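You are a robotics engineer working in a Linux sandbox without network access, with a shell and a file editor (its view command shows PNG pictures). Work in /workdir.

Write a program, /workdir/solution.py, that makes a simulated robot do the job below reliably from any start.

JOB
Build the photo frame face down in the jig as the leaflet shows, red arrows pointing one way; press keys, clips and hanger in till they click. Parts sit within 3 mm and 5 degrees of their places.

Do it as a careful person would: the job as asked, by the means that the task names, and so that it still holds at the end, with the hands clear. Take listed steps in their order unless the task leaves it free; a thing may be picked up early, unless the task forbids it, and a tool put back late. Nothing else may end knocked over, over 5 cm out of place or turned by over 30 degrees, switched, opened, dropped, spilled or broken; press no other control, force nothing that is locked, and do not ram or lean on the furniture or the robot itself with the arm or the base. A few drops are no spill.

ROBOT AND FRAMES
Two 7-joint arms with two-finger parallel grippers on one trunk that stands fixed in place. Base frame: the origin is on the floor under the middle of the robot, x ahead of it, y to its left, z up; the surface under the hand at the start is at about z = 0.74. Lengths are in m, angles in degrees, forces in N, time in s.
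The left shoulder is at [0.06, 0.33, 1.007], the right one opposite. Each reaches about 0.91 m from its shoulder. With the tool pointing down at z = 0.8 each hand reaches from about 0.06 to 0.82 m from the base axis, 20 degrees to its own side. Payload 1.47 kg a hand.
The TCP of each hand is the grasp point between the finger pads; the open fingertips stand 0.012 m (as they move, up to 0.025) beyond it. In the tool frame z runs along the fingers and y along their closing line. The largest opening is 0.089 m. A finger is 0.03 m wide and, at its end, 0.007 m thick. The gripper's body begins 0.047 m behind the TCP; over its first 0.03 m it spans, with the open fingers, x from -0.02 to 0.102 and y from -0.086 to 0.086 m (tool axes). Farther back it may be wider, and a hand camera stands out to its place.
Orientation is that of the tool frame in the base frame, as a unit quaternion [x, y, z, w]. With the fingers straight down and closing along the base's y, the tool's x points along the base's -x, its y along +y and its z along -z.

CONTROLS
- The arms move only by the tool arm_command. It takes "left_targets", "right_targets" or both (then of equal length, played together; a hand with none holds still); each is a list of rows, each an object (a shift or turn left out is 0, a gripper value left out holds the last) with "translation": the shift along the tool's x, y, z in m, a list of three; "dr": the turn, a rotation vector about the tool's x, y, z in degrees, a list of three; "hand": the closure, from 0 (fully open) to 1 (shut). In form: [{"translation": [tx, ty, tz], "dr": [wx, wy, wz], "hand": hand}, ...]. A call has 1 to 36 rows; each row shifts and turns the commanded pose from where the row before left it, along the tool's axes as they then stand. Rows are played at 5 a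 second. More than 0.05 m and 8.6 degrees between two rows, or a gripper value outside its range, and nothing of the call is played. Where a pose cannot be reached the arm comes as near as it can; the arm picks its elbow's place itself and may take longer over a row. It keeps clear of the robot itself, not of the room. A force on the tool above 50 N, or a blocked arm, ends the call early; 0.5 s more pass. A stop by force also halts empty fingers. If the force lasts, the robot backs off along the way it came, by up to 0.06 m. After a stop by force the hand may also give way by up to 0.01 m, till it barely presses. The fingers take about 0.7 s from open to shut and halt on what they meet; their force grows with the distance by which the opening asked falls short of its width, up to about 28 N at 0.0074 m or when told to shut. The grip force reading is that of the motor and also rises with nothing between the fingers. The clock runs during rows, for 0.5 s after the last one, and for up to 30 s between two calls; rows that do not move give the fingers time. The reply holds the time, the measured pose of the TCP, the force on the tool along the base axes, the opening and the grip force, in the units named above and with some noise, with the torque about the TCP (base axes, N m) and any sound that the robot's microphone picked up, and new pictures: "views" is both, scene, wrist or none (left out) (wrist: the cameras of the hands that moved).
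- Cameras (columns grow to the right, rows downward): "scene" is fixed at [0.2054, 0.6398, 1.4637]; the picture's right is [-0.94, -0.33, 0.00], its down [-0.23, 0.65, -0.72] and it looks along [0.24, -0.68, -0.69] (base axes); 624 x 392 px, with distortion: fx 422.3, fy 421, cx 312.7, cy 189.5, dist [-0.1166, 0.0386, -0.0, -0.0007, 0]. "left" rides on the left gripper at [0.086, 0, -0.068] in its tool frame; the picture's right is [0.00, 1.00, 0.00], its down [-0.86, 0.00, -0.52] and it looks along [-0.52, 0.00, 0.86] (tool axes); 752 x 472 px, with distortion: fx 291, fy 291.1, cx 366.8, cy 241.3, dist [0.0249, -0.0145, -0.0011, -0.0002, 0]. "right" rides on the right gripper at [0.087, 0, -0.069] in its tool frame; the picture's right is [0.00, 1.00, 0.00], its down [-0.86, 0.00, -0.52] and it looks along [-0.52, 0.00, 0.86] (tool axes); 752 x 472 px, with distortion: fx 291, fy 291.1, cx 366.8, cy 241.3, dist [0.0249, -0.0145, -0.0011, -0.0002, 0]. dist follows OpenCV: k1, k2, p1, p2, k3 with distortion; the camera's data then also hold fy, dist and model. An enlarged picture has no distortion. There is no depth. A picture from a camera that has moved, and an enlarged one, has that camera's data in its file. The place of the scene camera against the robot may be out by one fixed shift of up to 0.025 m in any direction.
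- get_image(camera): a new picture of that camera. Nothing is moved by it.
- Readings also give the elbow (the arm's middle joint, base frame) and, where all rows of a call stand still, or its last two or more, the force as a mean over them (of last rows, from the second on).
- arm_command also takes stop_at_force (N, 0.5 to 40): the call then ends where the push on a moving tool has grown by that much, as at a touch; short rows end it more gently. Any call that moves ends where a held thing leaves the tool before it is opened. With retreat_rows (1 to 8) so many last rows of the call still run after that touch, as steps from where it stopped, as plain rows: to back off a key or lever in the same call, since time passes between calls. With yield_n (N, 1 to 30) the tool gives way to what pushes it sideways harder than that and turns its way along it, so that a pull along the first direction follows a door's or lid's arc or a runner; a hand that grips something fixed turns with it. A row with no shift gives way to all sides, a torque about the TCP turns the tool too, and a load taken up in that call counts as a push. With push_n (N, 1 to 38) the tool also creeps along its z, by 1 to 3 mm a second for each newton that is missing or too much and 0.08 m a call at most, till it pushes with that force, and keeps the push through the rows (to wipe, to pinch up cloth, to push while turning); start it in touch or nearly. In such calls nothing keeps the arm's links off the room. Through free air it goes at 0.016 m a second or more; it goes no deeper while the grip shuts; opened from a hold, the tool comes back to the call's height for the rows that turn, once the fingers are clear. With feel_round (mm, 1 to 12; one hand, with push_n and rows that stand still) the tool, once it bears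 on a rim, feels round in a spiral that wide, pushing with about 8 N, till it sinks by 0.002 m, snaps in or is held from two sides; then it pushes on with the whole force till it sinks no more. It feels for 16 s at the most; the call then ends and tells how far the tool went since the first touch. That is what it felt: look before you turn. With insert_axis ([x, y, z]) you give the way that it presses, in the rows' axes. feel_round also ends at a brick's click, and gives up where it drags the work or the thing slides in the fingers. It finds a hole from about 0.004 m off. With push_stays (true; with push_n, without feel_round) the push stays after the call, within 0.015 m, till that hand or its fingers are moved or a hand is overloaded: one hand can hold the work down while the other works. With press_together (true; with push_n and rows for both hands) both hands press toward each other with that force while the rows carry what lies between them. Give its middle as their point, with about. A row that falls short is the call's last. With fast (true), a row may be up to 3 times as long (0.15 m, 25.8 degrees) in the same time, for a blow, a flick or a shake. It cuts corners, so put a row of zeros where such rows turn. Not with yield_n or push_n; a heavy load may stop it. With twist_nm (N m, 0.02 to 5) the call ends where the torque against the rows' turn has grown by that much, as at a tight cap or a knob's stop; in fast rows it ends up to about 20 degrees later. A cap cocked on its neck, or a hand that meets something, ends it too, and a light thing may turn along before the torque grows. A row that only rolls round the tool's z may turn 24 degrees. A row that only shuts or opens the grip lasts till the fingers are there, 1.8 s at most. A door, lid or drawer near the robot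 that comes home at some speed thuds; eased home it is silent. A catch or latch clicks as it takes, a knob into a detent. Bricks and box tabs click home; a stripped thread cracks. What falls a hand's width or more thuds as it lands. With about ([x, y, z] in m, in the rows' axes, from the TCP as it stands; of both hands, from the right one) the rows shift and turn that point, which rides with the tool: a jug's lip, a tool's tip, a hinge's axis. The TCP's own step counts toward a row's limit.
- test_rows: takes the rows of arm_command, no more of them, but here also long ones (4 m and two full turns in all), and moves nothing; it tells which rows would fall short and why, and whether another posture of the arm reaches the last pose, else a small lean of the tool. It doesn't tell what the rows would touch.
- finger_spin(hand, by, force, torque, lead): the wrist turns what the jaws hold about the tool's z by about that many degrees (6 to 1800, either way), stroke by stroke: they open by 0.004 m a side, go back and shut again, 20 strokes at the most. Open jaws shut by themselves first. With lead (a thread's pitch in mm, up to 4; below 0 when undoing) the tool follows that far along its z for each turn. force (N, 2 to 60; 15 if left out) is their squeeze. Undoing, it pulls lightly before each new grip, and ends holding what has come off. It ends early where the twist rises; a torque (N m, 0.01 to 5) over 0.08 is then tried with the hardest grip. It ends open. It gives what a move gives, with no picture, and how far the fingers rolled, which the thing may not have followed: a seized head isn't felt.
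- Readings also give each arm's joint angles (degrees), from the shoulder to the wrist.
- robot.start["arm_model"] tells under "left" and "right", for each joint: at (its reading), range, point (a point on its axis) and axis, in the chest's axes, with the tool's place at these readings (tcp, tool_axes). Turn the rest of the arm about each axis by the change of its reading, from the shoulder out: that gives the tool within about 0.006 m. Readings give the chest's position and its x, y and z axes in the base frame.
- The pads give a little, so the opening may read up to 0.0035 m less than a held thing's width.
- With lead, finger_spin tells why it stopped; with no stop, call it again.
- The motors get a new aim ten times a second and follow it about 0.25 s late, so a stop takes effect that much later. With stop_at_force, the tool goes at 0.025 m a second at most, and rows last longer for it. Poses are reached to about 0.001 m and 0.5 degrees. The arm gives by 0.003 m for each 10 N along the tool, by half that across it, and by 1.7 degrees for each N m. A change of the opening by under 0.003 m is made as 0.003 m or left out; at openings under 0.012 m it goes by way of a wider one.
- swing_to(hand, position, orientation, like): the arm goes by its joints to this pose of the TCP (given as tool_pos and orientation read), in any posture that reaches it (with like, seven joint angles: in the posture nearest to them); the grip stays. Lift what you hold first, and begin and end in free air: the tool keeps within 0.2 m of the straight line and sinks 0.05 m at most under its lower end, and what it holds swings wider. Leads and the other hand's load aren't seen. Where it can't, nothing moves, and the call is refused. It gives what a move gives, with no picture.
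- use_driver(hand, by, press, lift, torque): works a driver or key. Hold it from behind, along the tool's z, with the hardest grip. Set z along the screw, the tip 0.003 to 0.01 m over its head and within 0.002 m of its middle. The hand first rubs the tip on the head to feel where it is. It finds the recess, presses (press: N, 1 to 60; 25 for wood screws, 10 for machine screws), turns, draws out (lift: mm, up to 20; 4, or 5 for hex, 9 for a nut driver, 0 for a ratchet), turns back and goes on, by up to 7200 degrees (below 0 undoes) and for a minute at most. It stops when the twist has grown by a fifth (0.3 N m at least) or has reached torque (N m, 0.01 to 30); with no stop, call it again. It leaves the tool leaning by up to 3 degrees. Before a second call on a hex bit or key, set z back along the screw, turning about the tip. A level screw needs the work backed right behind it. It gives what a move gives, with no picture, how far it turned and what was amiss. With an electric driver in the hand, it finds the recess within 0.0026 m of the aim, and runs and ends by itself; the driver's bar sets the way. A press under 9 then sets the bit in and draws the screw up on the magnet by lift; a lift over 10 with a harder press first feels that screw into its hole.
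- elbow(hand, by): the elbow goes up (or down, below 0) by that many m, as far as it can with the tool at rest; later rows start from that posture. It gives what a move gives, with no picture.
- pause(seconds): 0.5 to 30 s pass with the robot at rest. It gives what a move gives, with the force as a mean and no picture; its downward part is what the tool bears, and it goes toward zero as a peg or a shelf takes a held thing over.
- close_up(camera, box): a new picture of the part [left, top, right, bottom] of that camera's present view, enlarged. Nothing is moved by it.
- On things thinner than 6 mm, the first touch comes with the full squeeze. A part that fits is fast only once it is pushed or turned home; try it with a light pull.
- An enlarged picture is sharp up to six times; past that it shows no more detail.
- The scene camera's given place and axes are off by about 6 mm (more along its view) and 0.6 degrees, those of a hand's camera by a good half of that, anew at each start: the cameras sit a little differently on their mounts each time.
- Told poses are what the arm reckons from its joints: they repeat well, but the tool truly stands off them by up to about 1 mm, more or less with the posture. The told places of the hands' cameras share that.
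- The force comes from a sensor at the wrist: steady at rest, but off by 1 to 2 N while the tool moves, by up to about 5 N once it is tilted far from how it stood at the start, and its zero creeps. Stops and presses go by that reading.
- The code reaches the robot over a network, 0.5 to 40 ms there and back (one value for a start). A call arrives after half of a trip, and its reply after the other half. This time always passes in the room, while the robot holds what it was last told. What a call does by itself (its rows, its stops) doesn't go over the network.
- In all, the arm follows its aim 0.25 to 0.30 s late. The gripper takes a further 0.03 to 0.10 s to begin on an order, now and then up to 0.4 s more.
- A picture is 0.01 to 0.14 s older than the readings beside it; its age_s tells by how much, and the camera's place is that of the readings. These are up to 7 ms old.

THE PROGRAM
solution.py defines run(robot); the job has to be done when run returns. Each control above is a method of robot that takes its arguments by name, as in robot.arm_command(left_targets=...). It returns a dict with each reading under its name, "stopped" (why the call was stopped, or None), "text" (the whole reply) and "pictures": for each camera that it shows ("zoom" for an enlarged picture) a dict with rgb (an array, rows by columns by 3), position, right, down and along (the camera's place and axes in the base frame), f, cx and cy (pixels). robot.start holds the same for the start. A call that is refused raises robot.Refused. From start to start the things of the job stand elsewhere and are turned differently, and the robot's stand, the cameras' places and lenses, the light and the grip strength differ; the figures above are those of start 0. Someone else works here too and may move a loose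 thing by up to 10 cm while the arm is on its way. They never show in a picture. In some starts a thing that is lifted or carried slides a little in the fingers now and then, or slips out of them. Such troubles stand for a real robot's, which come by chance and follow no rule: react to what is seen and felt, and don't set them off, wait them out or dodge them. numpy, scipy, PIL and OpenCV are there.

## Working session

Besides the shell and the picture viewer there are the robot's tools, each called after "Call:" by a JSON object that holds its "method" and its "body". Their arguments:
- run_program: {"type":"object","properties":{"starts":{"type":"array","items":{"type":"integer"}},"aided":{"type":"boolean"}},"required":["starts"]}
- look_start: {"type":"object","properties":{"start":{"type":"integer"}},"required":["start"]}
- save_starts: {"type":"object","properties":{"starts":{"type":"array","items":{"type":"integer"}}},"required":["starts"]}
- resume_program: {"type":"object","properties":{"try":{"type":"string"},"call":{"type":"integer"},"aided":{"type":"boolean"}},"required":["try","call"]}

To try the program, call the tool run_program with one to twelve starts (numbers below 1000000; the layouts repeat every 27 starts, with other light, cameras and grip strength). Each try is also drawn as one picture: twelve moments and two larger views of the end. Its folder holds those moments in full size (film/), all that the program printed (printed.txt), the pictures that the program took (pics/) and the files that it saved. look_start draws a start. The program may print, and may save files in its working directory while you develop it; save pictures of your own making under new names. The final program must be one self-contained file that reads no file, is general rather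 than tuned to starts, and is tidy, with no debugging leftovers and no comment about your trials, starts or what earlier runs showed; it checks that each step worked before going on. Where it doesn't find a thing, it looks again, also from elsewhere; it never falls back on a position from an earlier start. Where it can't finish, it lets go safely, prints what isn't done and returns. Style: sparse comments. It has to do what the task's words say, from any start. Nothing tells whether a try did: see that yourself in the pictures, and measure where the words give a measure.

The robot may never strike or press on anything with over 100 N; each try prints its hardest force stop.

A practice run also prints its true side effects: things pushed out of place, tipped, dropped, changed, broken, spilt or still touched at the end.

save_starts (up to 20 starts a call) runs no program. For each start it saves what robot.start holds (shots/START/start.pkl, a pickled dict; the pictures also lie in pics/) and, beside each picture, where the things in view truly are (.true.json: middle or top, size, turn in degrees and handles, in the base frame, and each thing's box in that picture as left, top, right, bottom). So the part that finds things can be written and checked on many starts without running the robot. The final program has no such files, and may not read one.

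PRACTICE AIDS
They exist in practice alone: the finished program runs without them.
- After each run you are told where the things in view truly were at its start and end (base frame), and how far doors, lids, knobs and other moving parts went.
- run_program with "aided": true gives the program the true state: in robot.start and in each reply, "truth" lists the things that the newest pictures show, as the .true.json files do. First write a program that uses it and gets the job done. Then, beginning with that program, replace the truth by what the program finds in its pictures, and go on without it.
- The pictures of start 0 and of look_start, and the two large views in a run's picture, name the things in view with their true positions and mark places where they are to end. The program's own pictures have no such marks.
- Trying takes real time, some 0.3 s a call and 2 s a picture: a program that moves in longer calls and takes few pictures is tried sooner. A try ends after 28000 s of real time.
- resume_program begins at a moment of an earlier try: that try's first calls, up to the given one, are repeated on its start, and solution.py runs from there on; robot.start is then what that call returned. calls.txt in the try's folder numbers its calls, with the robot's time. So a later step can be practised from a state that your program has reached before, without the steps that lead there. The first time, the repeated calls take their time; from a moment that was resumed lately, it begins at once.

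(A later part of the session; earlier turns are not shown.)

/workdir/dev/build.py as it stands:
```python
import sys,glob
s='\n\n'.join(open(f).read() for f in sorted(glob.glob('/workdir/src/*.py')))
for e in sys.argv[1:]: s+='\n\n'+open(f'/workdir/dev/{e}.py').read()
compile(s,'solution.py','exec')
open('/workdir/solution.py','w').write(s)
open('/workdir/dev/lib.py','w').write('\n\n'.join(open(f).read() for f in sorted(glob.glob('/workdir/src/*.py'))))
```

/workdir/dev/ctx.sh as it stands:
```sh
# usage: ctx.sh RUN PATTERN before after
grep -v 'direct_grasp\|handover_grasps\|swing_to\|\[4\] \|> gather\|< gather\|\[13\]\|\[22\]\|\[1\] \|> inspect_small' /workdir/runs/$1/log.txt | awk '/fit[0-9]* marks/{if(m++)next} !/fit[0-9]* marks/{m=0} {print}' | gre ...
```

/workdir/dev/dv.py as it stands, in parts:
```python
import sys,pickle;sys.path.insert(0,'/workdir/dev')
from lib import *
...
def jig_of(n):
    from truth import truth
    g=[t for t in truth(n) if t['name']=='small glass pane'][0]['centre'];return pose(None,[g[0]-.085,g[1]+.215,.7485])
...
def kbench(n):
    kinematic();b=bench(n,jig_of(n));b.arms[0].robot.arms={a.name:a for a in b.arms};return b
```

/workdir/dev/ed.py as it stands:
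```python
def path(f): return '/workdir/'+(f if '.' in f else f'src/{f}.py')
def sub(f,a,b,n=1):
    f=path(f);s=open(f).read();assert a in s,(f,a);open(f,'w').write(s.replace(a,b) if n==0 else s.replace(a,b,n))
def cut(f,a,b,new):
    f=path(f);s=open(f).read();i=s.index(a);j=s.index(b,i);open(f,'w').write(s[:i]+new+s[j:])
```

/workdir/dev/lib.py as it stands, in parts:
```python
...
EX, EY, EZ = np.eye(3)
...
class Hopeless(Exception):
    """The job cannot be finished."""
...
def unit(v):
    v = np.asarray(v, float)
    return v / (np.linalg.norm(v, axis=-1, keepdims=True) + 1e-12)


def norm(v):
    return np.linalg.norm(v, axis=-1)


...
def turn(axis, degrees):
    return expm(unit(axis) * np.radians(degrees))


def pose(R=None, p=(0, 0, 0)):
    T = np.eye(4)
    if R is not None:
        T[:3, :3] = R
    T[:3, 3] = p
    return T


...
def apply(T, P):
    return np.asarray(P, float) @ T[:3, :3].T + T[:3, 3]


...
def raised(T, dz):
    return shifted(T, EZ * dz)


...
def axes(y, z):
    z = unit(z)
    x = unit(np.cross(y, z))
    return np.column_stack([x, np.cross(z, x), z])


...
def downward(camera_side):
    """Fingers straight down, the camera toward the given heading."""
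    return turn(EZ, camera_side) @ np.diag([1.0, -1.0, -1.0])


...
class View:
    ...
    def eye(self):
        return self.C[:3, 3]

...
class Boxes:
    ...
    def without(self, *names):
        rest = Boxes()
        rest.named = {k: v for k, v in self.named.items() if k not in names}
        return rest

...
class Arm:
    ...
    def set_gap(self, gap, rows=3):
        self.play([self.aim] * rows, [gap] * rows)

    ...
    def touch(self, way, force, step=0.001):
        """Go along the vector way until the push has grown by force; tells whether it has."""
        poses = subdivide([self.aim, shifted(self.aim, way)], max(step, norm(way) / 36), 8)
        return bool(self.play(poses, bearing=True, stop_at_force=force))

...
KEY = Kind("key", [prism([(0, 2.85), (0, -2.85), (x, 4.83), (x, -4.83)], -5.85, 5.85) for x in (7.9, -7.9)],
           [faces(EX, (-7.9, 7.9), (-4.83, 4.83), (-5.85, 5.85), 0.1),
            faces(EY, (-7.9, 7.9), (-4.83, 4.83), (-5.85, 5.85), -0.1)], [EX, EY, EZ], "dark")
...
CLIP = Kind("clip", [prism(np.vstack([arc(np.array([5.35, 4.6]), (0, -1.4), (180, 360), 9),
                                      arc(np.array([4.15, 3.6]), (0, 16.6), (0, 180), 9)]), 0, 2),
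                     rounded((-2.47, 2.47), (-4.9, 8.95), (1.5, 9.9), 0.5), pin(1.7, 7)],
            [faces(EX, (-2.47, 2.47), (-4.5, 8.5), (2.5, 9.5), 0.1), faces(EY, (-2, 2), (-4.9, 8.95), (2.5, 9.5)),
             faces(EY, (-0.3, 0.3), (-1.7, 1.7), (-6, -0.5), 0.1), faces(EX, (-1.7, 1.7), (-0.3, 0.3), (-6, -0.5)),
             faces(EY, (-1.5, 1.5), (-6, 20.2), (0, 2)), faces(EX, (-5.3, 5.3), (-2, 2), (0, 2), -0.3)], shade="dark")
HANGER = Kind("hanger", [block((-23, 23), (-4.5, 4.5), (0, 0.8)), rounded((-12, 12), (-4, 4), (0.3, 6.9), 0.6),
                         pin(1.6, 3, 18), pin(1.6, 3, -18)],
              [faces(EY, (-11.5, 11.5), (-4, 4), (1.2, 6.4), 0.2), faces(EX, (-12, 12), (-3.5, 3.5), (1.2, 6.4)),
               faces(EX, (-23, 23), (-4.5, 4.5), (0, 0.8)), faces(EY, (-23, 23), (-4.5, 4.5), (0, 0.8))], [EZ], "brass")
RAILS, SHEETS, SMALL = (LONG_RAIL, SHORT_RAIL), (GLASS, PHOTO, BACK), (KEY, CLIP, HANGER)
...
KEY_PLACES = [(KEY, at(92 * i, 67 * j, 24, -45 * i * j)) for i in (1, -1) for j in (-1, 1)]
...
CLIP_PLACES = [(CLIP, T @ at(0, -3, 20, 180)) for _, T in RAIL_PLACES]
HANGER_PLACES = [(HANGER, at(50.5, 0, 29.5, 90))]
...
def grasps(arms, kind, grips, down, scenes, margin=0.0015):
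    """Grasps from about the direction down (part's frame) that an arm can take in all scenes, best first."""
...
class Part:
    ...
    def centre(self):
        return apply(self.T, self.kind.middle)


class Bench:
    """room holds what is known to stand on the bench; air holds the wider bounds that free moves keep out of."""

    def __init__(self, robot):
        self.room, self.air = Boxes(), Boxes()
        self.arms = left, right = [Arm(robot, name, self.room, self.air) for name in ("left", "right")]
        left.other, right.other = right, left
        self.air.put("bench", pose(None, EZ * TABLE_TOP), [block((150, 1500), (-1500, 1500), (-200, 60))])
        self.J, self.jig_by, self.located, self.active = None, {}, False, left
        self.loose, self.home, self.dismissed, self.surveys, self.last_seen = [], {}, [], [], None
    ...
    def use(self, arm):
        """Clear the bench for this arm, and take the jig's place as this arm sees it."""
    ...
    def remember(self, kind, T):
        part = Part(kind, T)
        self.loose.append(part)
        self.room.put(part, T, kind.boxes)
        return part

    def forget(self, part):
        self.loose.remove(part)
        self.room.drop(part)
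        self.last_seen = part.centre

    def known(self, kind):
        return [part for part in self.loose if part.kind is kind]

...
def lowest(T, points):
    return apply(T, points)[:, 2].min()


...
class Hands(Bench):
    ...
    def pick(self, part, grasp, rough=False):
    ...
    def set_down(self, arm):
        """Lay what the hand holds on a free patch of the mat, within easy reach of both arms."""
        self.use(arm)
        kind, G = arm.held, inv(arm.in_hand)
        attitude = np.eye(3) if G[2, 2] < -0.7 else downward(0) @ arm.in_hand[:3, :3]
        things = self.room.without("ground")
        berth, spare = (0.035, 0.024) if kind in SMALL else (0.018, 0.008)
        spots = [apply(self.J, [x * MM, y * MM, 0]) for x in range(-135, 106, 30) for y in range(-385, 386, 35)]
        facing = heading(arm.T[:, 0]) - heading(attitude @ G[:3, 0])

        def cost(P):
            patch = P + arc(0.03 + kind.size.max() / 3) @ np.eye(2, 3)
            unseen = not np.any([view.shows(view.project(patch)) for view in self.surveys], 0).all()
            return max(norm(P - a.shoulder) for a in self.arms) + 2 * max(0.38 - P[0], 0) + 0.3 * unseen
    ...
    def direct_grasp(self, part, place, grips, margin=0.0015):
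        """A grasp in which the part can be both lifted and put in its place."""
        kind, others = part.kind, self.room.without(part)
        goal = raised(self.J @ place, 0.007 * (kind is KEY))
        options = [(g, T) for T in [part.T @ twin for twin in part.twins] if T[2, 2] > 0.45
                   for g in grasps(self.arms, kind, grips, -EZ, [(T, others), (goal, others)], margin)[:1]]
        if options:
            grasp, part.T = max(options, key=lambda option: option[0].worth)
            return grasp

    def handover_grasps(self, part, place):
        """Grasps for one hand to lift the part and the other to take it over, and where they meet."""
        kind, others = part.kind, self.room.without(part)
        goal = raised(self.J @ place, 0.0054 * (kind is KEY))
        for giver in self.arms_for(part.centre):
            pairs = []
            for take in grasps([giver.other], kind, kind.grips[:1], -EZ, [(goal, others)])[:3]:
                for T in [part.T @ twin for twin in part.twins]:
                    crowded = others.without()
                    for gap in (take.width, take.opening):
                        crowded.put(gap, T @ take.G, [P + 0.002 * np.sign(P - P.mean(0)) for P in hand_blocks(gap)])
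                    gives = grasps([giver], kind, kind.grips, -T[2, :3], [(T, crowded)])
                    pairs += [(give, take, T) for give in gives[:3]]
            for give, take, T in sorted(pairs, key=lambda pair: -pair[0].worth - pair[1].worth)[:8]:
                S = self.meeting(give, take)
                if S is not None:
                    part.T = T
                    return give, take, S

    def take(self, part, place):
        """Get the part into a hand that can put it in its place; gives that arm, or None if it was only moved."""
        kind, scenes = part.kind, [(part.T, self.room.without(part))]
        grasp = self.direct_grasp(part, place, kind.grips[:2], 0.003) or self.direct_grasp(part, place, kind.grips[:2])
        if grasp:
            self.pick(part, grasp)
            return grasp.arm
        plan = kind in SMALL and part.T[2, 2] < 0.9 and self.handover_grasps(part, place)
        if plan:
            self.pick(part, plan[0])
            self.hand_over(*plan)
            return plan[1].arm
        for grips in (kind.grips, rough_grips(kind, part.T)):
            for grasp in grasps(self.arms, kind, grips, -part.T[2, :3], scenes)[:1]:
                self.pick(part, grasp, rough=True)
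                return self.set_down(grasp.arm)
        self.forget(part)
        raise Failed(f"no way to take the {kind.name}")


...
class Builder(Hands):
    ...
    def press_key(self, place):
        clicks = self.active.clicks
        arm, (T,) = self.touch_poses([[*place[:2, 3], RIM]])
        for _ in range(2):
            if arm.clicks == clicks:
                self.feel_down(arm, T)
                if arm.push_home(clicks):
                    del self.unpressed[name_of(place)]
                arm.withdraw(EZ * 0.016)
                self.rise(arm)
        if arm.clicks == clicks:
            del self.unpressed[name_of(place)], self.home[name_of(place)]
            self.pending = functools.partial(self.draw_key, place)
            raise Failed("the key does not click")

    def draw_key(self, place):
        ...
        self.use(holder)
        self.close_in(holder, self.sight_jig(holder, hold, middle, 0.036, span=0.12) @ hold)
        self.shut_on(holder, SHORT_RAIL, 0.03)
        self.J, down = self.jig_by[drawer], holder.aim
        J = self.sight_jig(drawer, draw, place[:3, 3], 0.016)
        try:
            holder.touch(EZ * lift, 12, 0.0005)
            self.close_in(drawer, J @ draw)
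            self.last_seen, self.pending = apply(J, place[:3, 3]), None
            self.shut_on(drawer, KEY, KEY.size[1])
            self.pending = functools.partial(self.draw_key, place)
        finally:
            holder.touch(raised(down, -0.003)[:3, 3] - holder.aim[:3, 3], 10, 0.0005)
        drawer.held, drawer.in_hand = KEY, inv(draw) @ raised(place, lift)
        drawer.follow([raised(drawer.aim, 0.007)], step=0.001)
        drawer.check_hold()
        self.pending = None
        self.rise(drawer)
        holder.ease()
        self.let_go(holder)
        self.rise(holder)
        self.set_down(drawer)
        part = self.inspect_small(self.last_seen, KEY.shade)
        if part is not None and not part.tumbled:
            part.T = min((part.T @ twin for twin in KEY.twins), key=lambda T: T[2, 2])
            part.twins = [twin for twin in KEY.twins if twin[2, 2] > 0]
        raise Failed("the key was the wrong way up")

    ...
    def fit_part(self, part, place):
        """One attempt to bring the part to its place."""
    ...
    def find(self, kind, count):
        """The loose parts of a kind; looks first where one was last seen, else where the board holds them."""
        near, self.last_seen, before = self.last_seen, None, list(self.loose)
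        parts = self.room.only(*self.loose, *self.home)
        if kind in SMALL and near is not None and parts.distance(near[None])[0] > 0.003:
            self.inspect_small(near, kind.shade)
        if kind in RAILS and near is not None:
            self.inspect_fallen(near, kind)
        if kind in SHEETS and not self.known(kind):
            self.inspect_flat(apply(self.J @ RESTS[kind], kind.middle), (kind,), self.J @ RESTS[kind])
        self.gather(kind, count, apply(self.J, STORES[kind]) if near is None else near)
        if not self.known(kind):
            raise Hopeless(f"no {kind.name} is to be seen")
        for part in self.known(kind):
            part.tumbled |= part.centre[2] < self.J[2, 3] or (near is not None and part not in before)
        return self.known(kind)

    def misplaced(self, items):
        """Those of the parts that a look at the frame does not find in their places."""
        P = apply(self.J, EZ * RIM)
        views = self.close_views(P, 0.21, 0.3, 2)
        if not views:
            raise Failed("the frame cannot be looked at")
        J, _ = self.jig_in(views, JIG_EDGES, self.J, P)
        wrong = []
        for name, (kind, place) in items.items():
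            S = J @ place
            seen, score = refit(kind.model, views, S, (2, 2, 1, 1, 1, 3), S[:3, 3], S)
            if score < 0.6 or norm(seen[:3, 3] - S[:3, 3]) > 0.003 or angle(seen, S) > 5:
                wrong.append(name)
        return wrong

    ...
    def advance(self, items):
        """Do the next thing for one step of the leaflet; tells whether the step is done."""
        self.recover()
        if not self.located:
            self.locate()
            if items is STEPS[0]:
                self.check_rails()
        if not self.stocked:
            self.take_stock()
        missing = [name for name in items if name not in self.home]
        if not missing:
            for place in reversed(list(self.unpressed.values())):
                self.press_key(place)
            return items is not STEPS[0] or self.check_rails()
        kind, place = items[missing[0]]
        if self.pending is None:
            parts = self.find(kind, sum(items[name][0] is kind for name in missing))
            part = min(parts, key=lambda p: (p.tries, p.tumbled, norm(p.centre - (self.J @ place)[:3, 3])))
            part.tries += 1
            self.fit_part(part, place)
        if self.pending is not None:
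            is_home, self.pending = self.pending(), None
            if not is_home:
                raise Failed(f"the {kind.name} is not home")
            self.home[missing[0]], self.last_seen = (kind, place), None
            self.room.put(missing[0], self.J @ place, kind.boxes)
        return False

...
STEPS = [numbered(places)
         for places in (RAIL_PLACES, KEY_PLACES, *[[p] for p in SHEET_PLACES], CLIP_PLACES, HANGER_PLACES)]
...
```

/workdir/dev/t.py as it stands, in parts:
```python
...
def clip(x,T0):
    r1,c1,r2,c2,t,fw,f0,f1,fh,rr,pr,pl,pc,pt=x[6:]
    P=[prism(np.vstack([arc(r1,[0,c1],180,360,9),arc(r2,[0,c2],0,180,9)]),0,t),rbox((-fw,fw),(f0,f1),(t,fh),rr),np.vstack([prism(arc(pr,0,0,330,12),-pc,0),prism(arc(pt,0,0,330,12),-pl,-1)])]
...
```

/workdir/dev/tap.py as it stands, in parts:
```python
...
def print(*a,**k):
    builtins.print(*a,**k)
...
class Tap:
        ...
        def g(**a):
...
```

```bash
cd /workdir && cat > /tmp/e.py <<'E'
import sys;sys.path.insert(0,'/workdir/dev')
from ed import *
sub('i_build','''            self.last_seen, self.pending = apply(J, place[:3, 3]), None
''','''            for _ in range(2):
                drawer.set_gap(0, 4)
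                if drawer.gap < 0.005:
                    drawer.set_gap(0.016)
                    holder.touch(EZ * 0.004, 12, 0.0005)
            self.last_seen, self.pending = apply(J, place[:3, 3]), None
''')
sub('i_build','''        if not self.known(kind):
            raise Hopeless(f"no {kind.name} is to be seen")
''','')
cut('i_build','''            parts = self.find(kind, sum(''','''        if self.pending is not None:
            is_home''','''            self.fill(place, kind, sum(items[name][0] is kind for name in missing))
''')
sub('i_build','''    def misplaced(self, items):''','''    def fill(self, place, kind, count):
        """Fit one of the count parts of the kind that should be loose. A key lost at its slot may lie in it."""
        P = (self.J @ place)[:3, 3]
        lost_there = self.last_seen is not None and norm(self.last_seen - P) < 0.03
        parts = self.find(kind, count)
        if kind is KEY and lost_there and len(parts) < count:
            self.pending = functools.partial(self.feel_key, place, self.active.clicks)
        elif parts:
            part = min(parts, key=lambda p: (p.tries, p.tumbled, norm(p.centre - P)))
            part.tries += 1
            self.fit_part(part, place)
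        else:
            raise Hopeless(f"no {kind.name} is to be seen")

    def misplaced(self, items):''')
E
python3 /tmp/e.py && python3 dev/build.py tap; cat > dev/t2.py <<'E'
from dv import *
import time
b=kbench(15)
for n,i in STEPS[0].items(): b.home[n]=i
b.use(b.arms[0]);print(b.J[:3,3])
_m=Hands.meeting
def m(s,g,t):
    S=_m(s,g,t);print('  ',g.arm.name,round(g.width*1e3),g.G[:3,2],g.G[:3,0],round(g.worth,2),'|',round(t.width*1e3),t.G[:3,2],t.G[:3,0],round(t.worth,2),S is not None);return S
Hands.meeting=m
for pi in (2,):
  for yaw in (0,):
    p=b.remember(KEY,b.J@pose(turn(EZ,yaw)@turn(EY,90),[-.045,.14,.008]))
    print('place',pi,yaw);print(b.handover_grasps(p,KEY_PLACES[pi][1]) is not None)
    for a in b.arms:
      for gr in KEY.grips: print(a.name,[(round(g.width*1e3),g.G[:3,2],g.G[:3,3]*1e3,round(g.worth,2)) for g in grasps([a],KEY,[gr],-EZ,[(raised(b.J@KEY_PLACES[pi][1],.0054),b.room.without(p))])[:3]])
    b.forget(p)
E
python3 dev/t2.py 2>&1 | sed 's/array//g; s/np.float64//g' | cut -c1-260; cat dev/k1.py
```

```text
[ 0.45 -0.03  0.75]
place 2 0
False
left [(16, ([ 0.,  0., -1.]), ([ 0.  ,  6.  , 26.34]), (1.45)), (16, ([ 0.,  0., -1.]), ([ 0.  , -6.  , 26.34]), (1.45))]
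left [(10, ([ 0.,  0., -1.]), ([-5.  ,  0.  , 26.19]), (1.47)), (10, ([ 0.,  0., -1.]), ([ 5.  ,  0.  , 26.19]), (1.25))]
right [(16, ([ 0.,  0., -1.]), ([ 0.  , -6.  , 26.34]), (1.52))]
right [(10, ([ 0.,  0., -1.]), ([-5.  ,  0.  , 26.19]), (1.54)), (10, ([ 0.,  0., -1.]), ([ 5.  ,  0.  , 26.19]), (1.54))]
from dv import *
import time
for n in range(int(sys.argv[1]),27,2):
    b=kbench(n);out=[]
    for arm in b.arms[::-1]:
        try:
            b.use(arm)
            arm.travel(pose(downward(-arm.side * 60), apply(b.J, [-0.03, 0, 0.075])), gap=OPEN)
            arm.travel(arm.eye_pose(apply(b.J, EX * 0.05), sight_from(180, 12), 0.3, 0, 10), gap=OPEN)
            out.append(any(arm.vantage(b.J[:3, 3], sight_from(arm.side * az, tilt), 0.3) for tilt in (35, 25) for az in (130, 100, 70)))
        except Failed as e: out.append(str(e))
    for it in STEPS[:2]: b.home.update(it)
    parts=[b.remember(k,b.J@RESTS[k]) for k in SHEETS];b.use(b.arms[0])
    for part,(k,place) in zip(parts,SHEET_PLACES):
        try:
            arm,p,pl,way=b.plan_pinch(part,place);s=f'{arm.name[0]}{p.inward[:2].astype(int)}>{(pl[:3,:3]@p.inward)[:2].round().astype(int)}p{p.pitch}{"!"*(len(way)==3)}'
            b.use(arm);T=part.T@p.open;Arm.zoom=lambda *a:1;s+=f" v{len(b.two_views(arm,way[0],way[1:],p.opening,0,0))}";arm.follow([T],.002)
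            arm.held,arm.in_hand=k,inv(p.shut);arm.follow([arm.aloft(arm.aim,EZ,.002)])
            S=b.J@pl;arm.travel(arm.aloft(p.propped(S,p.pitch)@p.shut,EZ,arm.gap),p.lowering(S,p.shut,b.J[2,3]+RIM)[0][::23])
            Arm.zoom=lambda *a:1
            E=arm.T@arm.in_hand;s+=f' w{len(b.close_views(E[:3,3]-EZ*.03,.27,.32,2,arm.other,E[:3,2]))}';b.park(arm.other)
        except Failed as e: s+=' '+str(e)
        arm.held=None;b.forget(part);out.append(s)
    print(n,b.J[:2,3]*1000,*out,sep=' | ',flush=True)
```

```bash
cd /workdir && grep -H -B1 -A22 'pick.*<key.*up \[ *-*\(1\.\|0\.9\)' runs/02[0-9]*/log.txt runs/03[0]*/log.txt | grep 'pick\|hand_over\|set_down\|!!!\|pecks' | sed 's/runs.//; s/.log.txt//' | cut -c1-210 | head -12; diff <(grep -A22 'def handover_grasps' src_ctx7/h_hands.py) <(grep -A22 'def handover_grasps' src/h_hands.py)
```

```text
020_start96:> pick #424 <key [-197.  135.   -0.] up [-1.   -0.    0.01] err [-0.2 -0.4  0. ] tilt 90/90 yaw -39/-102.0> <G left w9.7 -0.05 z[0.94 0.   0.33] in[15.    0.   28.74]>
020_start96-> hand_over #442 <G left w9.7 -0.05 z[0.94 0.   0.33] in[15.    0.   28.74]> <G right w15.8 1.42 z[ 0.  0. -1.] in[ 6.    0.   26.34]> T[486. -31. 841.]
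028_start118:> pick #418 <key [ -3. 216.   9.] up [-1. -0.  0.] err [-0.3  0.  -0. ] tilt 90/90 yaw -175/101.0> <G left w9.7 0.08 z[0.94 0.   0.34] in[15.    0.   29.35]>
028_start118-> hand_over #435 <G left w9.7 0.08 z[0.94 0.   0.34] in[15.    0.   29.35]> <G right w15.8 1.41 z[ 0.  0. -1.] in[ 6.    0.   26.34]> T[486. -80. 841.]
028_start118- pecks key right 1 [-0.   0.1  4.3]
028_start118:> pick #673 <key [-70. 445.  -2.] up [-1. -0. -0.] err [ 0.   0.4 -0.4] tilt 90/90 yaw 157/173.0> <G left w9.7 0.48 z[0.98 0.   0.17] in[-16.     0.    24.86]>
028_start118-> hand_over #690 <G left w9.7 0.48 z[0.98 0.   0.17] in[-16.     0.    24.86]> <G right w15.8 1.48 z[ 0.  0. -1.] in[ 6.    0.   26.34]> T[474. -80. 861.]
028_start118-!!! Looking again: the fingers did not close on the key.
028_start118-> set_down #708 left
028_start118:> pick #727 <key [-74. 143.   9.] up [-1. -0.  0.] err [ 0.1  0.7 -0.1] tilt 90/90 yaw -165/180.0> <G left w9.7 0.16 z[0.94 0.   0.34] in[15.    0.   29.35]>
028_start118-> hand_over #741 <G left w9.7 0.16 z[0.94 0.   0.34] in[15.    0.   29.35]> <G right w15.8 1.48 z[ 0.  0. -1.] in[ 6.    0.   26.34]> T[474. -80. 841.]
028_start118- pecks key right 1 [ 0.5 -0.3 11.5]
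12c12,13
<                     pairs += [(give, take, T) for give in grasps([giver], kind, kind.grips, -T[2, :3], [(T, crowded)])[:3]]
---
>                     gives = grasps([giver], kind, kind.grips, -T[2, :3], [(T, crowded)])
>                     pairs += [(give, take, T) for give in gives[:3]]
23d23
<         if grasp:
```

```bash
cd /workdir && cat > /tmp/e.py <<'E'
import sys;sys.path.insert(0,'/workdir/dev')
from ed import *
sub('h_hands','''        attitude = np.eye(3) if G[2, 2] < -0.7 else downward(0) @ arm.in_hand[:3, :3]
''','''        toward_upright = turn(EY, 30 * np.sign(G[2, 0]) * (G[2, 2] < -0.4))
        attitude = np.eye(3) if G[2, 2] < -0.7 else downward(0) @ toward_upright @ arm.in_hand[:3, :3]
''')
cut('h_hands','''        options = [(g, T) for T in [part.T @ twin''','''    def handover_grasps''','''        return part.choose([(g, T) for T in part.poses if T[2, 2] > 0.45
                            for g in grasps(self.arms, kind, grips, -EZ, [(T, others), (goal, others)], margin)])

    def slanting_grasp(self, key):
        """A grasp on a key that stands on its end, so much aslant that the hand can lay it flat."""
        others = self.room.without(key)
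        return key.choose([(g, T) for T in key.poses if abs(T[2, 0]) > 0.9
                           for g in grasps(self.arms, KEY, KEY.grips[1:], unit(-T[2, :3] - 0.8 * EZ), [(T, others)])
                           if g.G[2, 2] < -0.4])

''')
sub('h_hands','for T in [part.T @ twin for twin in part.twins]:','for T in part.poses:')
sub('h_hands','''        plan = kind in SMALL and''','''        grasp = kind is KEY and self.slanting_grasp(part)
        if grasp:
            self.pick(part, grasp)
            return self.set_down(grasp.arm)
        plan = kind in SMALL and''')
sub('g_bench','''        return apply(self.T, self.kind.middle)
''','''        return apply(self.T, self.kind.middle)

    @property
    def poses(self):
        return [self.T @ twin for twin in self.twins]

    def choose(self, options):
        """The best grasp of the options (grasp, pose), if any; its pose becomes the part's."""
        if options:
            grasp, self.T = max(options, key=lambda option: option[0].worth)
            return grasp
''')
sub('i_build','min((part.T @ twin for twin in KEY.twins), key','min(part.poses, key')
E
python3 /tmp/e.py && python3 dev/build.py tap; cat > dev/k4.py <<'E'
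from dv import *
import time
js={}
for n in range(27): js.setdefault(tuple((jig_of(n)[:2,3]*100).round()),n)
rng=np.random.default_rng(int(sys.argv[1]))
for n in list(js.values())[int(sys.argv[1])::2]:
    b=kbench(n);b.home.update(STEPS[0]);b.use(b.arms[0]);out=[]
    for kind,places,downs in ((KEY,KEY_PLACES,[EX,EY,EZ]),(CLIP,CLIP_PLACES,[EZ,(0.96,0.08,0.28),(-0.96,0.08,0.28)]),(HANGER,HANGER_PLACES,[-EZ,EZ,EY])):
        if kind is CLIP:
            for it in STEPS[1:5]: b.home.update(it)
        if kind is HANGER: b.home.update(STEPS[5])
        b.use(b.arms[0])
        for down in downs:
            s=''
            for _,place in places:
                R=turn(EZ,rng.uniform(0,360))@axes(np.cross(down,(.6,.7,.2)),-unit(down)).T
                T=b.J@pose(R,[np.clip(.4-b.J[0,3],-.135,0),.14,0]);T=raised(T,b.J[2,3]-lowest(T,kind.solid.points))
                p=b.remember(kind,T)
                if kind is KEY and down is EZ: p.twins=[t for t in KEY.twins if t[2,2]>0]
                if b.direct_grasp(p,place,kind.grips[:2]): s+='d'
                elif kind is KEY and (g:=b.slanting_grasp(p)): s+='s%.0f'%(-10*g.G[2,2])
                elif (h:=b.handover_grasps(p,place)): s+='h' if h[0].worth>0 else 'w'
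                else: s+='X'
                b.forget(p)
            out.append(s)
    print(n,(b.J[:2,3]*1000).round(),*out,flush=True)
E
(cd dev; nohup python3 k4.py 0 > /tmp/k4_0.txt 2>&1 & nohup python3 k4.py 1 > /tmp/k4_1.txt 2>&1 &) ; bash dev/ctx.sh 032_start212 'clip slipped out' 16 14 | grep -v 'fit' | cut -c1-170; echo; grep -B12 -A3 'did not close on the clip' runs/032_start208/log.txt | grep -v fit | cut -c1-200; grep 'force' runs/032_start208/log.txt | grep -v 'as much as' | cut -c1-250
```

```text
 heights right [-0.41 -0.39] lean 0
< seat_sheet True 0.2s
> pick #885 <clip [-123. -292. 11.] up [-0.02 0.02 1. ] > <G right w4.9 1.89 z[0. 0. -1.] in[8. 0. 27.41]>
 # 894 r [3.5] [321.7 -375.1 788.7] [1.1, 0.1, -0.1] 0.0099 
 shut 0.0051 [2.1 2.3 -0.2]
 # 898 r [15] [320.6 -375. 786.7] [-3.0, 0.2, 1.5] 0.0048 STOP7
> put_small #899 right T[0. -61. 30.]
 # 900 r [] [372.5 -259.5 829.8] [1.4, 0.0, -0.3] 0.0 stopped in row 6 (right hand): the held thing left the tool
!!! Looking again: the clip slipped out.
 < inspect_small <clip [47. -130. 5.] up [-0.96 -0.09 -0.28] > 1.7s
 < inspect_small <clip [-107. -236. 15.] up [-0.01 0.05 1. ] > 1.8s
 < inspect_small None 9.4s
> pick #957 <clip [47. -130. 5.] up [-0.96 -0.09 -0.28] > <G right w3.4 0.51 z[0.96 0. 0.28] in[-18.12 0. 20.95]>
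 # 969 r [3.5] [506.2 -203.3 785.1] [1.2, 0.0, 0.4] 0.0096 STOP7
!!! Looking again: the fingers met something on their way.
< inspect_small <clip [45. -129. 5.] up [-0.96 -0.09 -0.28] > 1.8s
> pick #982 <clip [45. -129. 5.] up [-0.96 -0.09 -0.28] > <G right w3.4 0.79 z[1. 0. -0.06] in[17.24 0. 19.64]>

< handover_grasps [<G left w26.2 0.72 z[0.96 0.   0.28] in[12.04  7.1  22.25]> <G right w4.9 1.26 z[ 0.   -0.34 -0.94] in[ 8.17  0.   30.46]> T[614.  24. 845.]] 0.4s
> pick #1149 <clip [-132.  167.    5.] up [-0.96 -0.07 -0.28] > <G left w26.2 0.72 z[0.96 0.   0.28] in[12.04  7.1  22.25]>
 # 1162 l  [3.5] [522.7 194.9 776.2] [-0.8, -0.6, 1.2] 0.0319 
 shut 0.0 [-1.  -0.7  0.9]
!!! Looking again: the fingers did not close on the clip.
> inspect_small #1168 [-132.  167.    5.] dark
> gather #1178 clip 2 [-132.  167.    5.]
 > inspect_small #1182 [-54. 136.   4.] dark
 # 1098 r  [15] [ 514.9 -318.3  786.5] [0.0, 0.0, 3.7] 0.0 stopped in row 6 (right hand): the force on the tool passed its limit at 51 N (the readings are from after the stop)
```

```bash
cd /workdir && cat /tmp/k4_0.txt /tmp/k4_1.txt; pgrep -af k4.py; wc -l src/*.py
```

```text
0 [545. -82.] s6s6s6s6 hhhh hhhh hhhh hhhh hhhh d h h
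2 [445. -82.] s6s6s6s6 hhhh hhhh hhhh hhhh hhhh d h h
4 [645.  18.] s6s5s6s6 hhhh hhhh hhhh hhhh hhhh d h X
6 [ 445. -132.] s6s6s6s6 hhhh hhhh hhhh hhhh hhhh d h h
10 [495. -82.] s6s6s6s6 hhhh hhhh hhhh hhhh hhhh d h h
15 [445. -32.] s6s6s5s6 hhhh hhhh hhhh hhhh hhhh d h h
1 [495. -32.] s6s6s6s6 hhhh hhhh hhhh hhhh hhhh d h h
3 [595. -32.] s6s6s6s6 hhhh hhhh hhhh hhhh hhhh d h X
5 [595.  68.] s6s6s6s6 hhhh hhhh hhhh hhhh hhhh d h h
9 [595. -82.] s6s6s6s6 hhhh hhhh hhhh hhhh hhhh d h h
14 [545. -32.] s6s6s6s6 hhhh hhhh hhhh hhhh hhhh d h X
20 [395. -32.] s6s5s6s6 hhhh hhhh hhhh hhhh hhhh d h h
   113 src/a_base.py
   264 src/b_vision.py
   564 src/c_arm.py
   148 src/d_parts.py
    92 src/e_grasp.py
   240 src/f_find.py
   291 src/g_bench.py
   262 src/h_hands.py
   581 src/i_build.py
  2555 total
```

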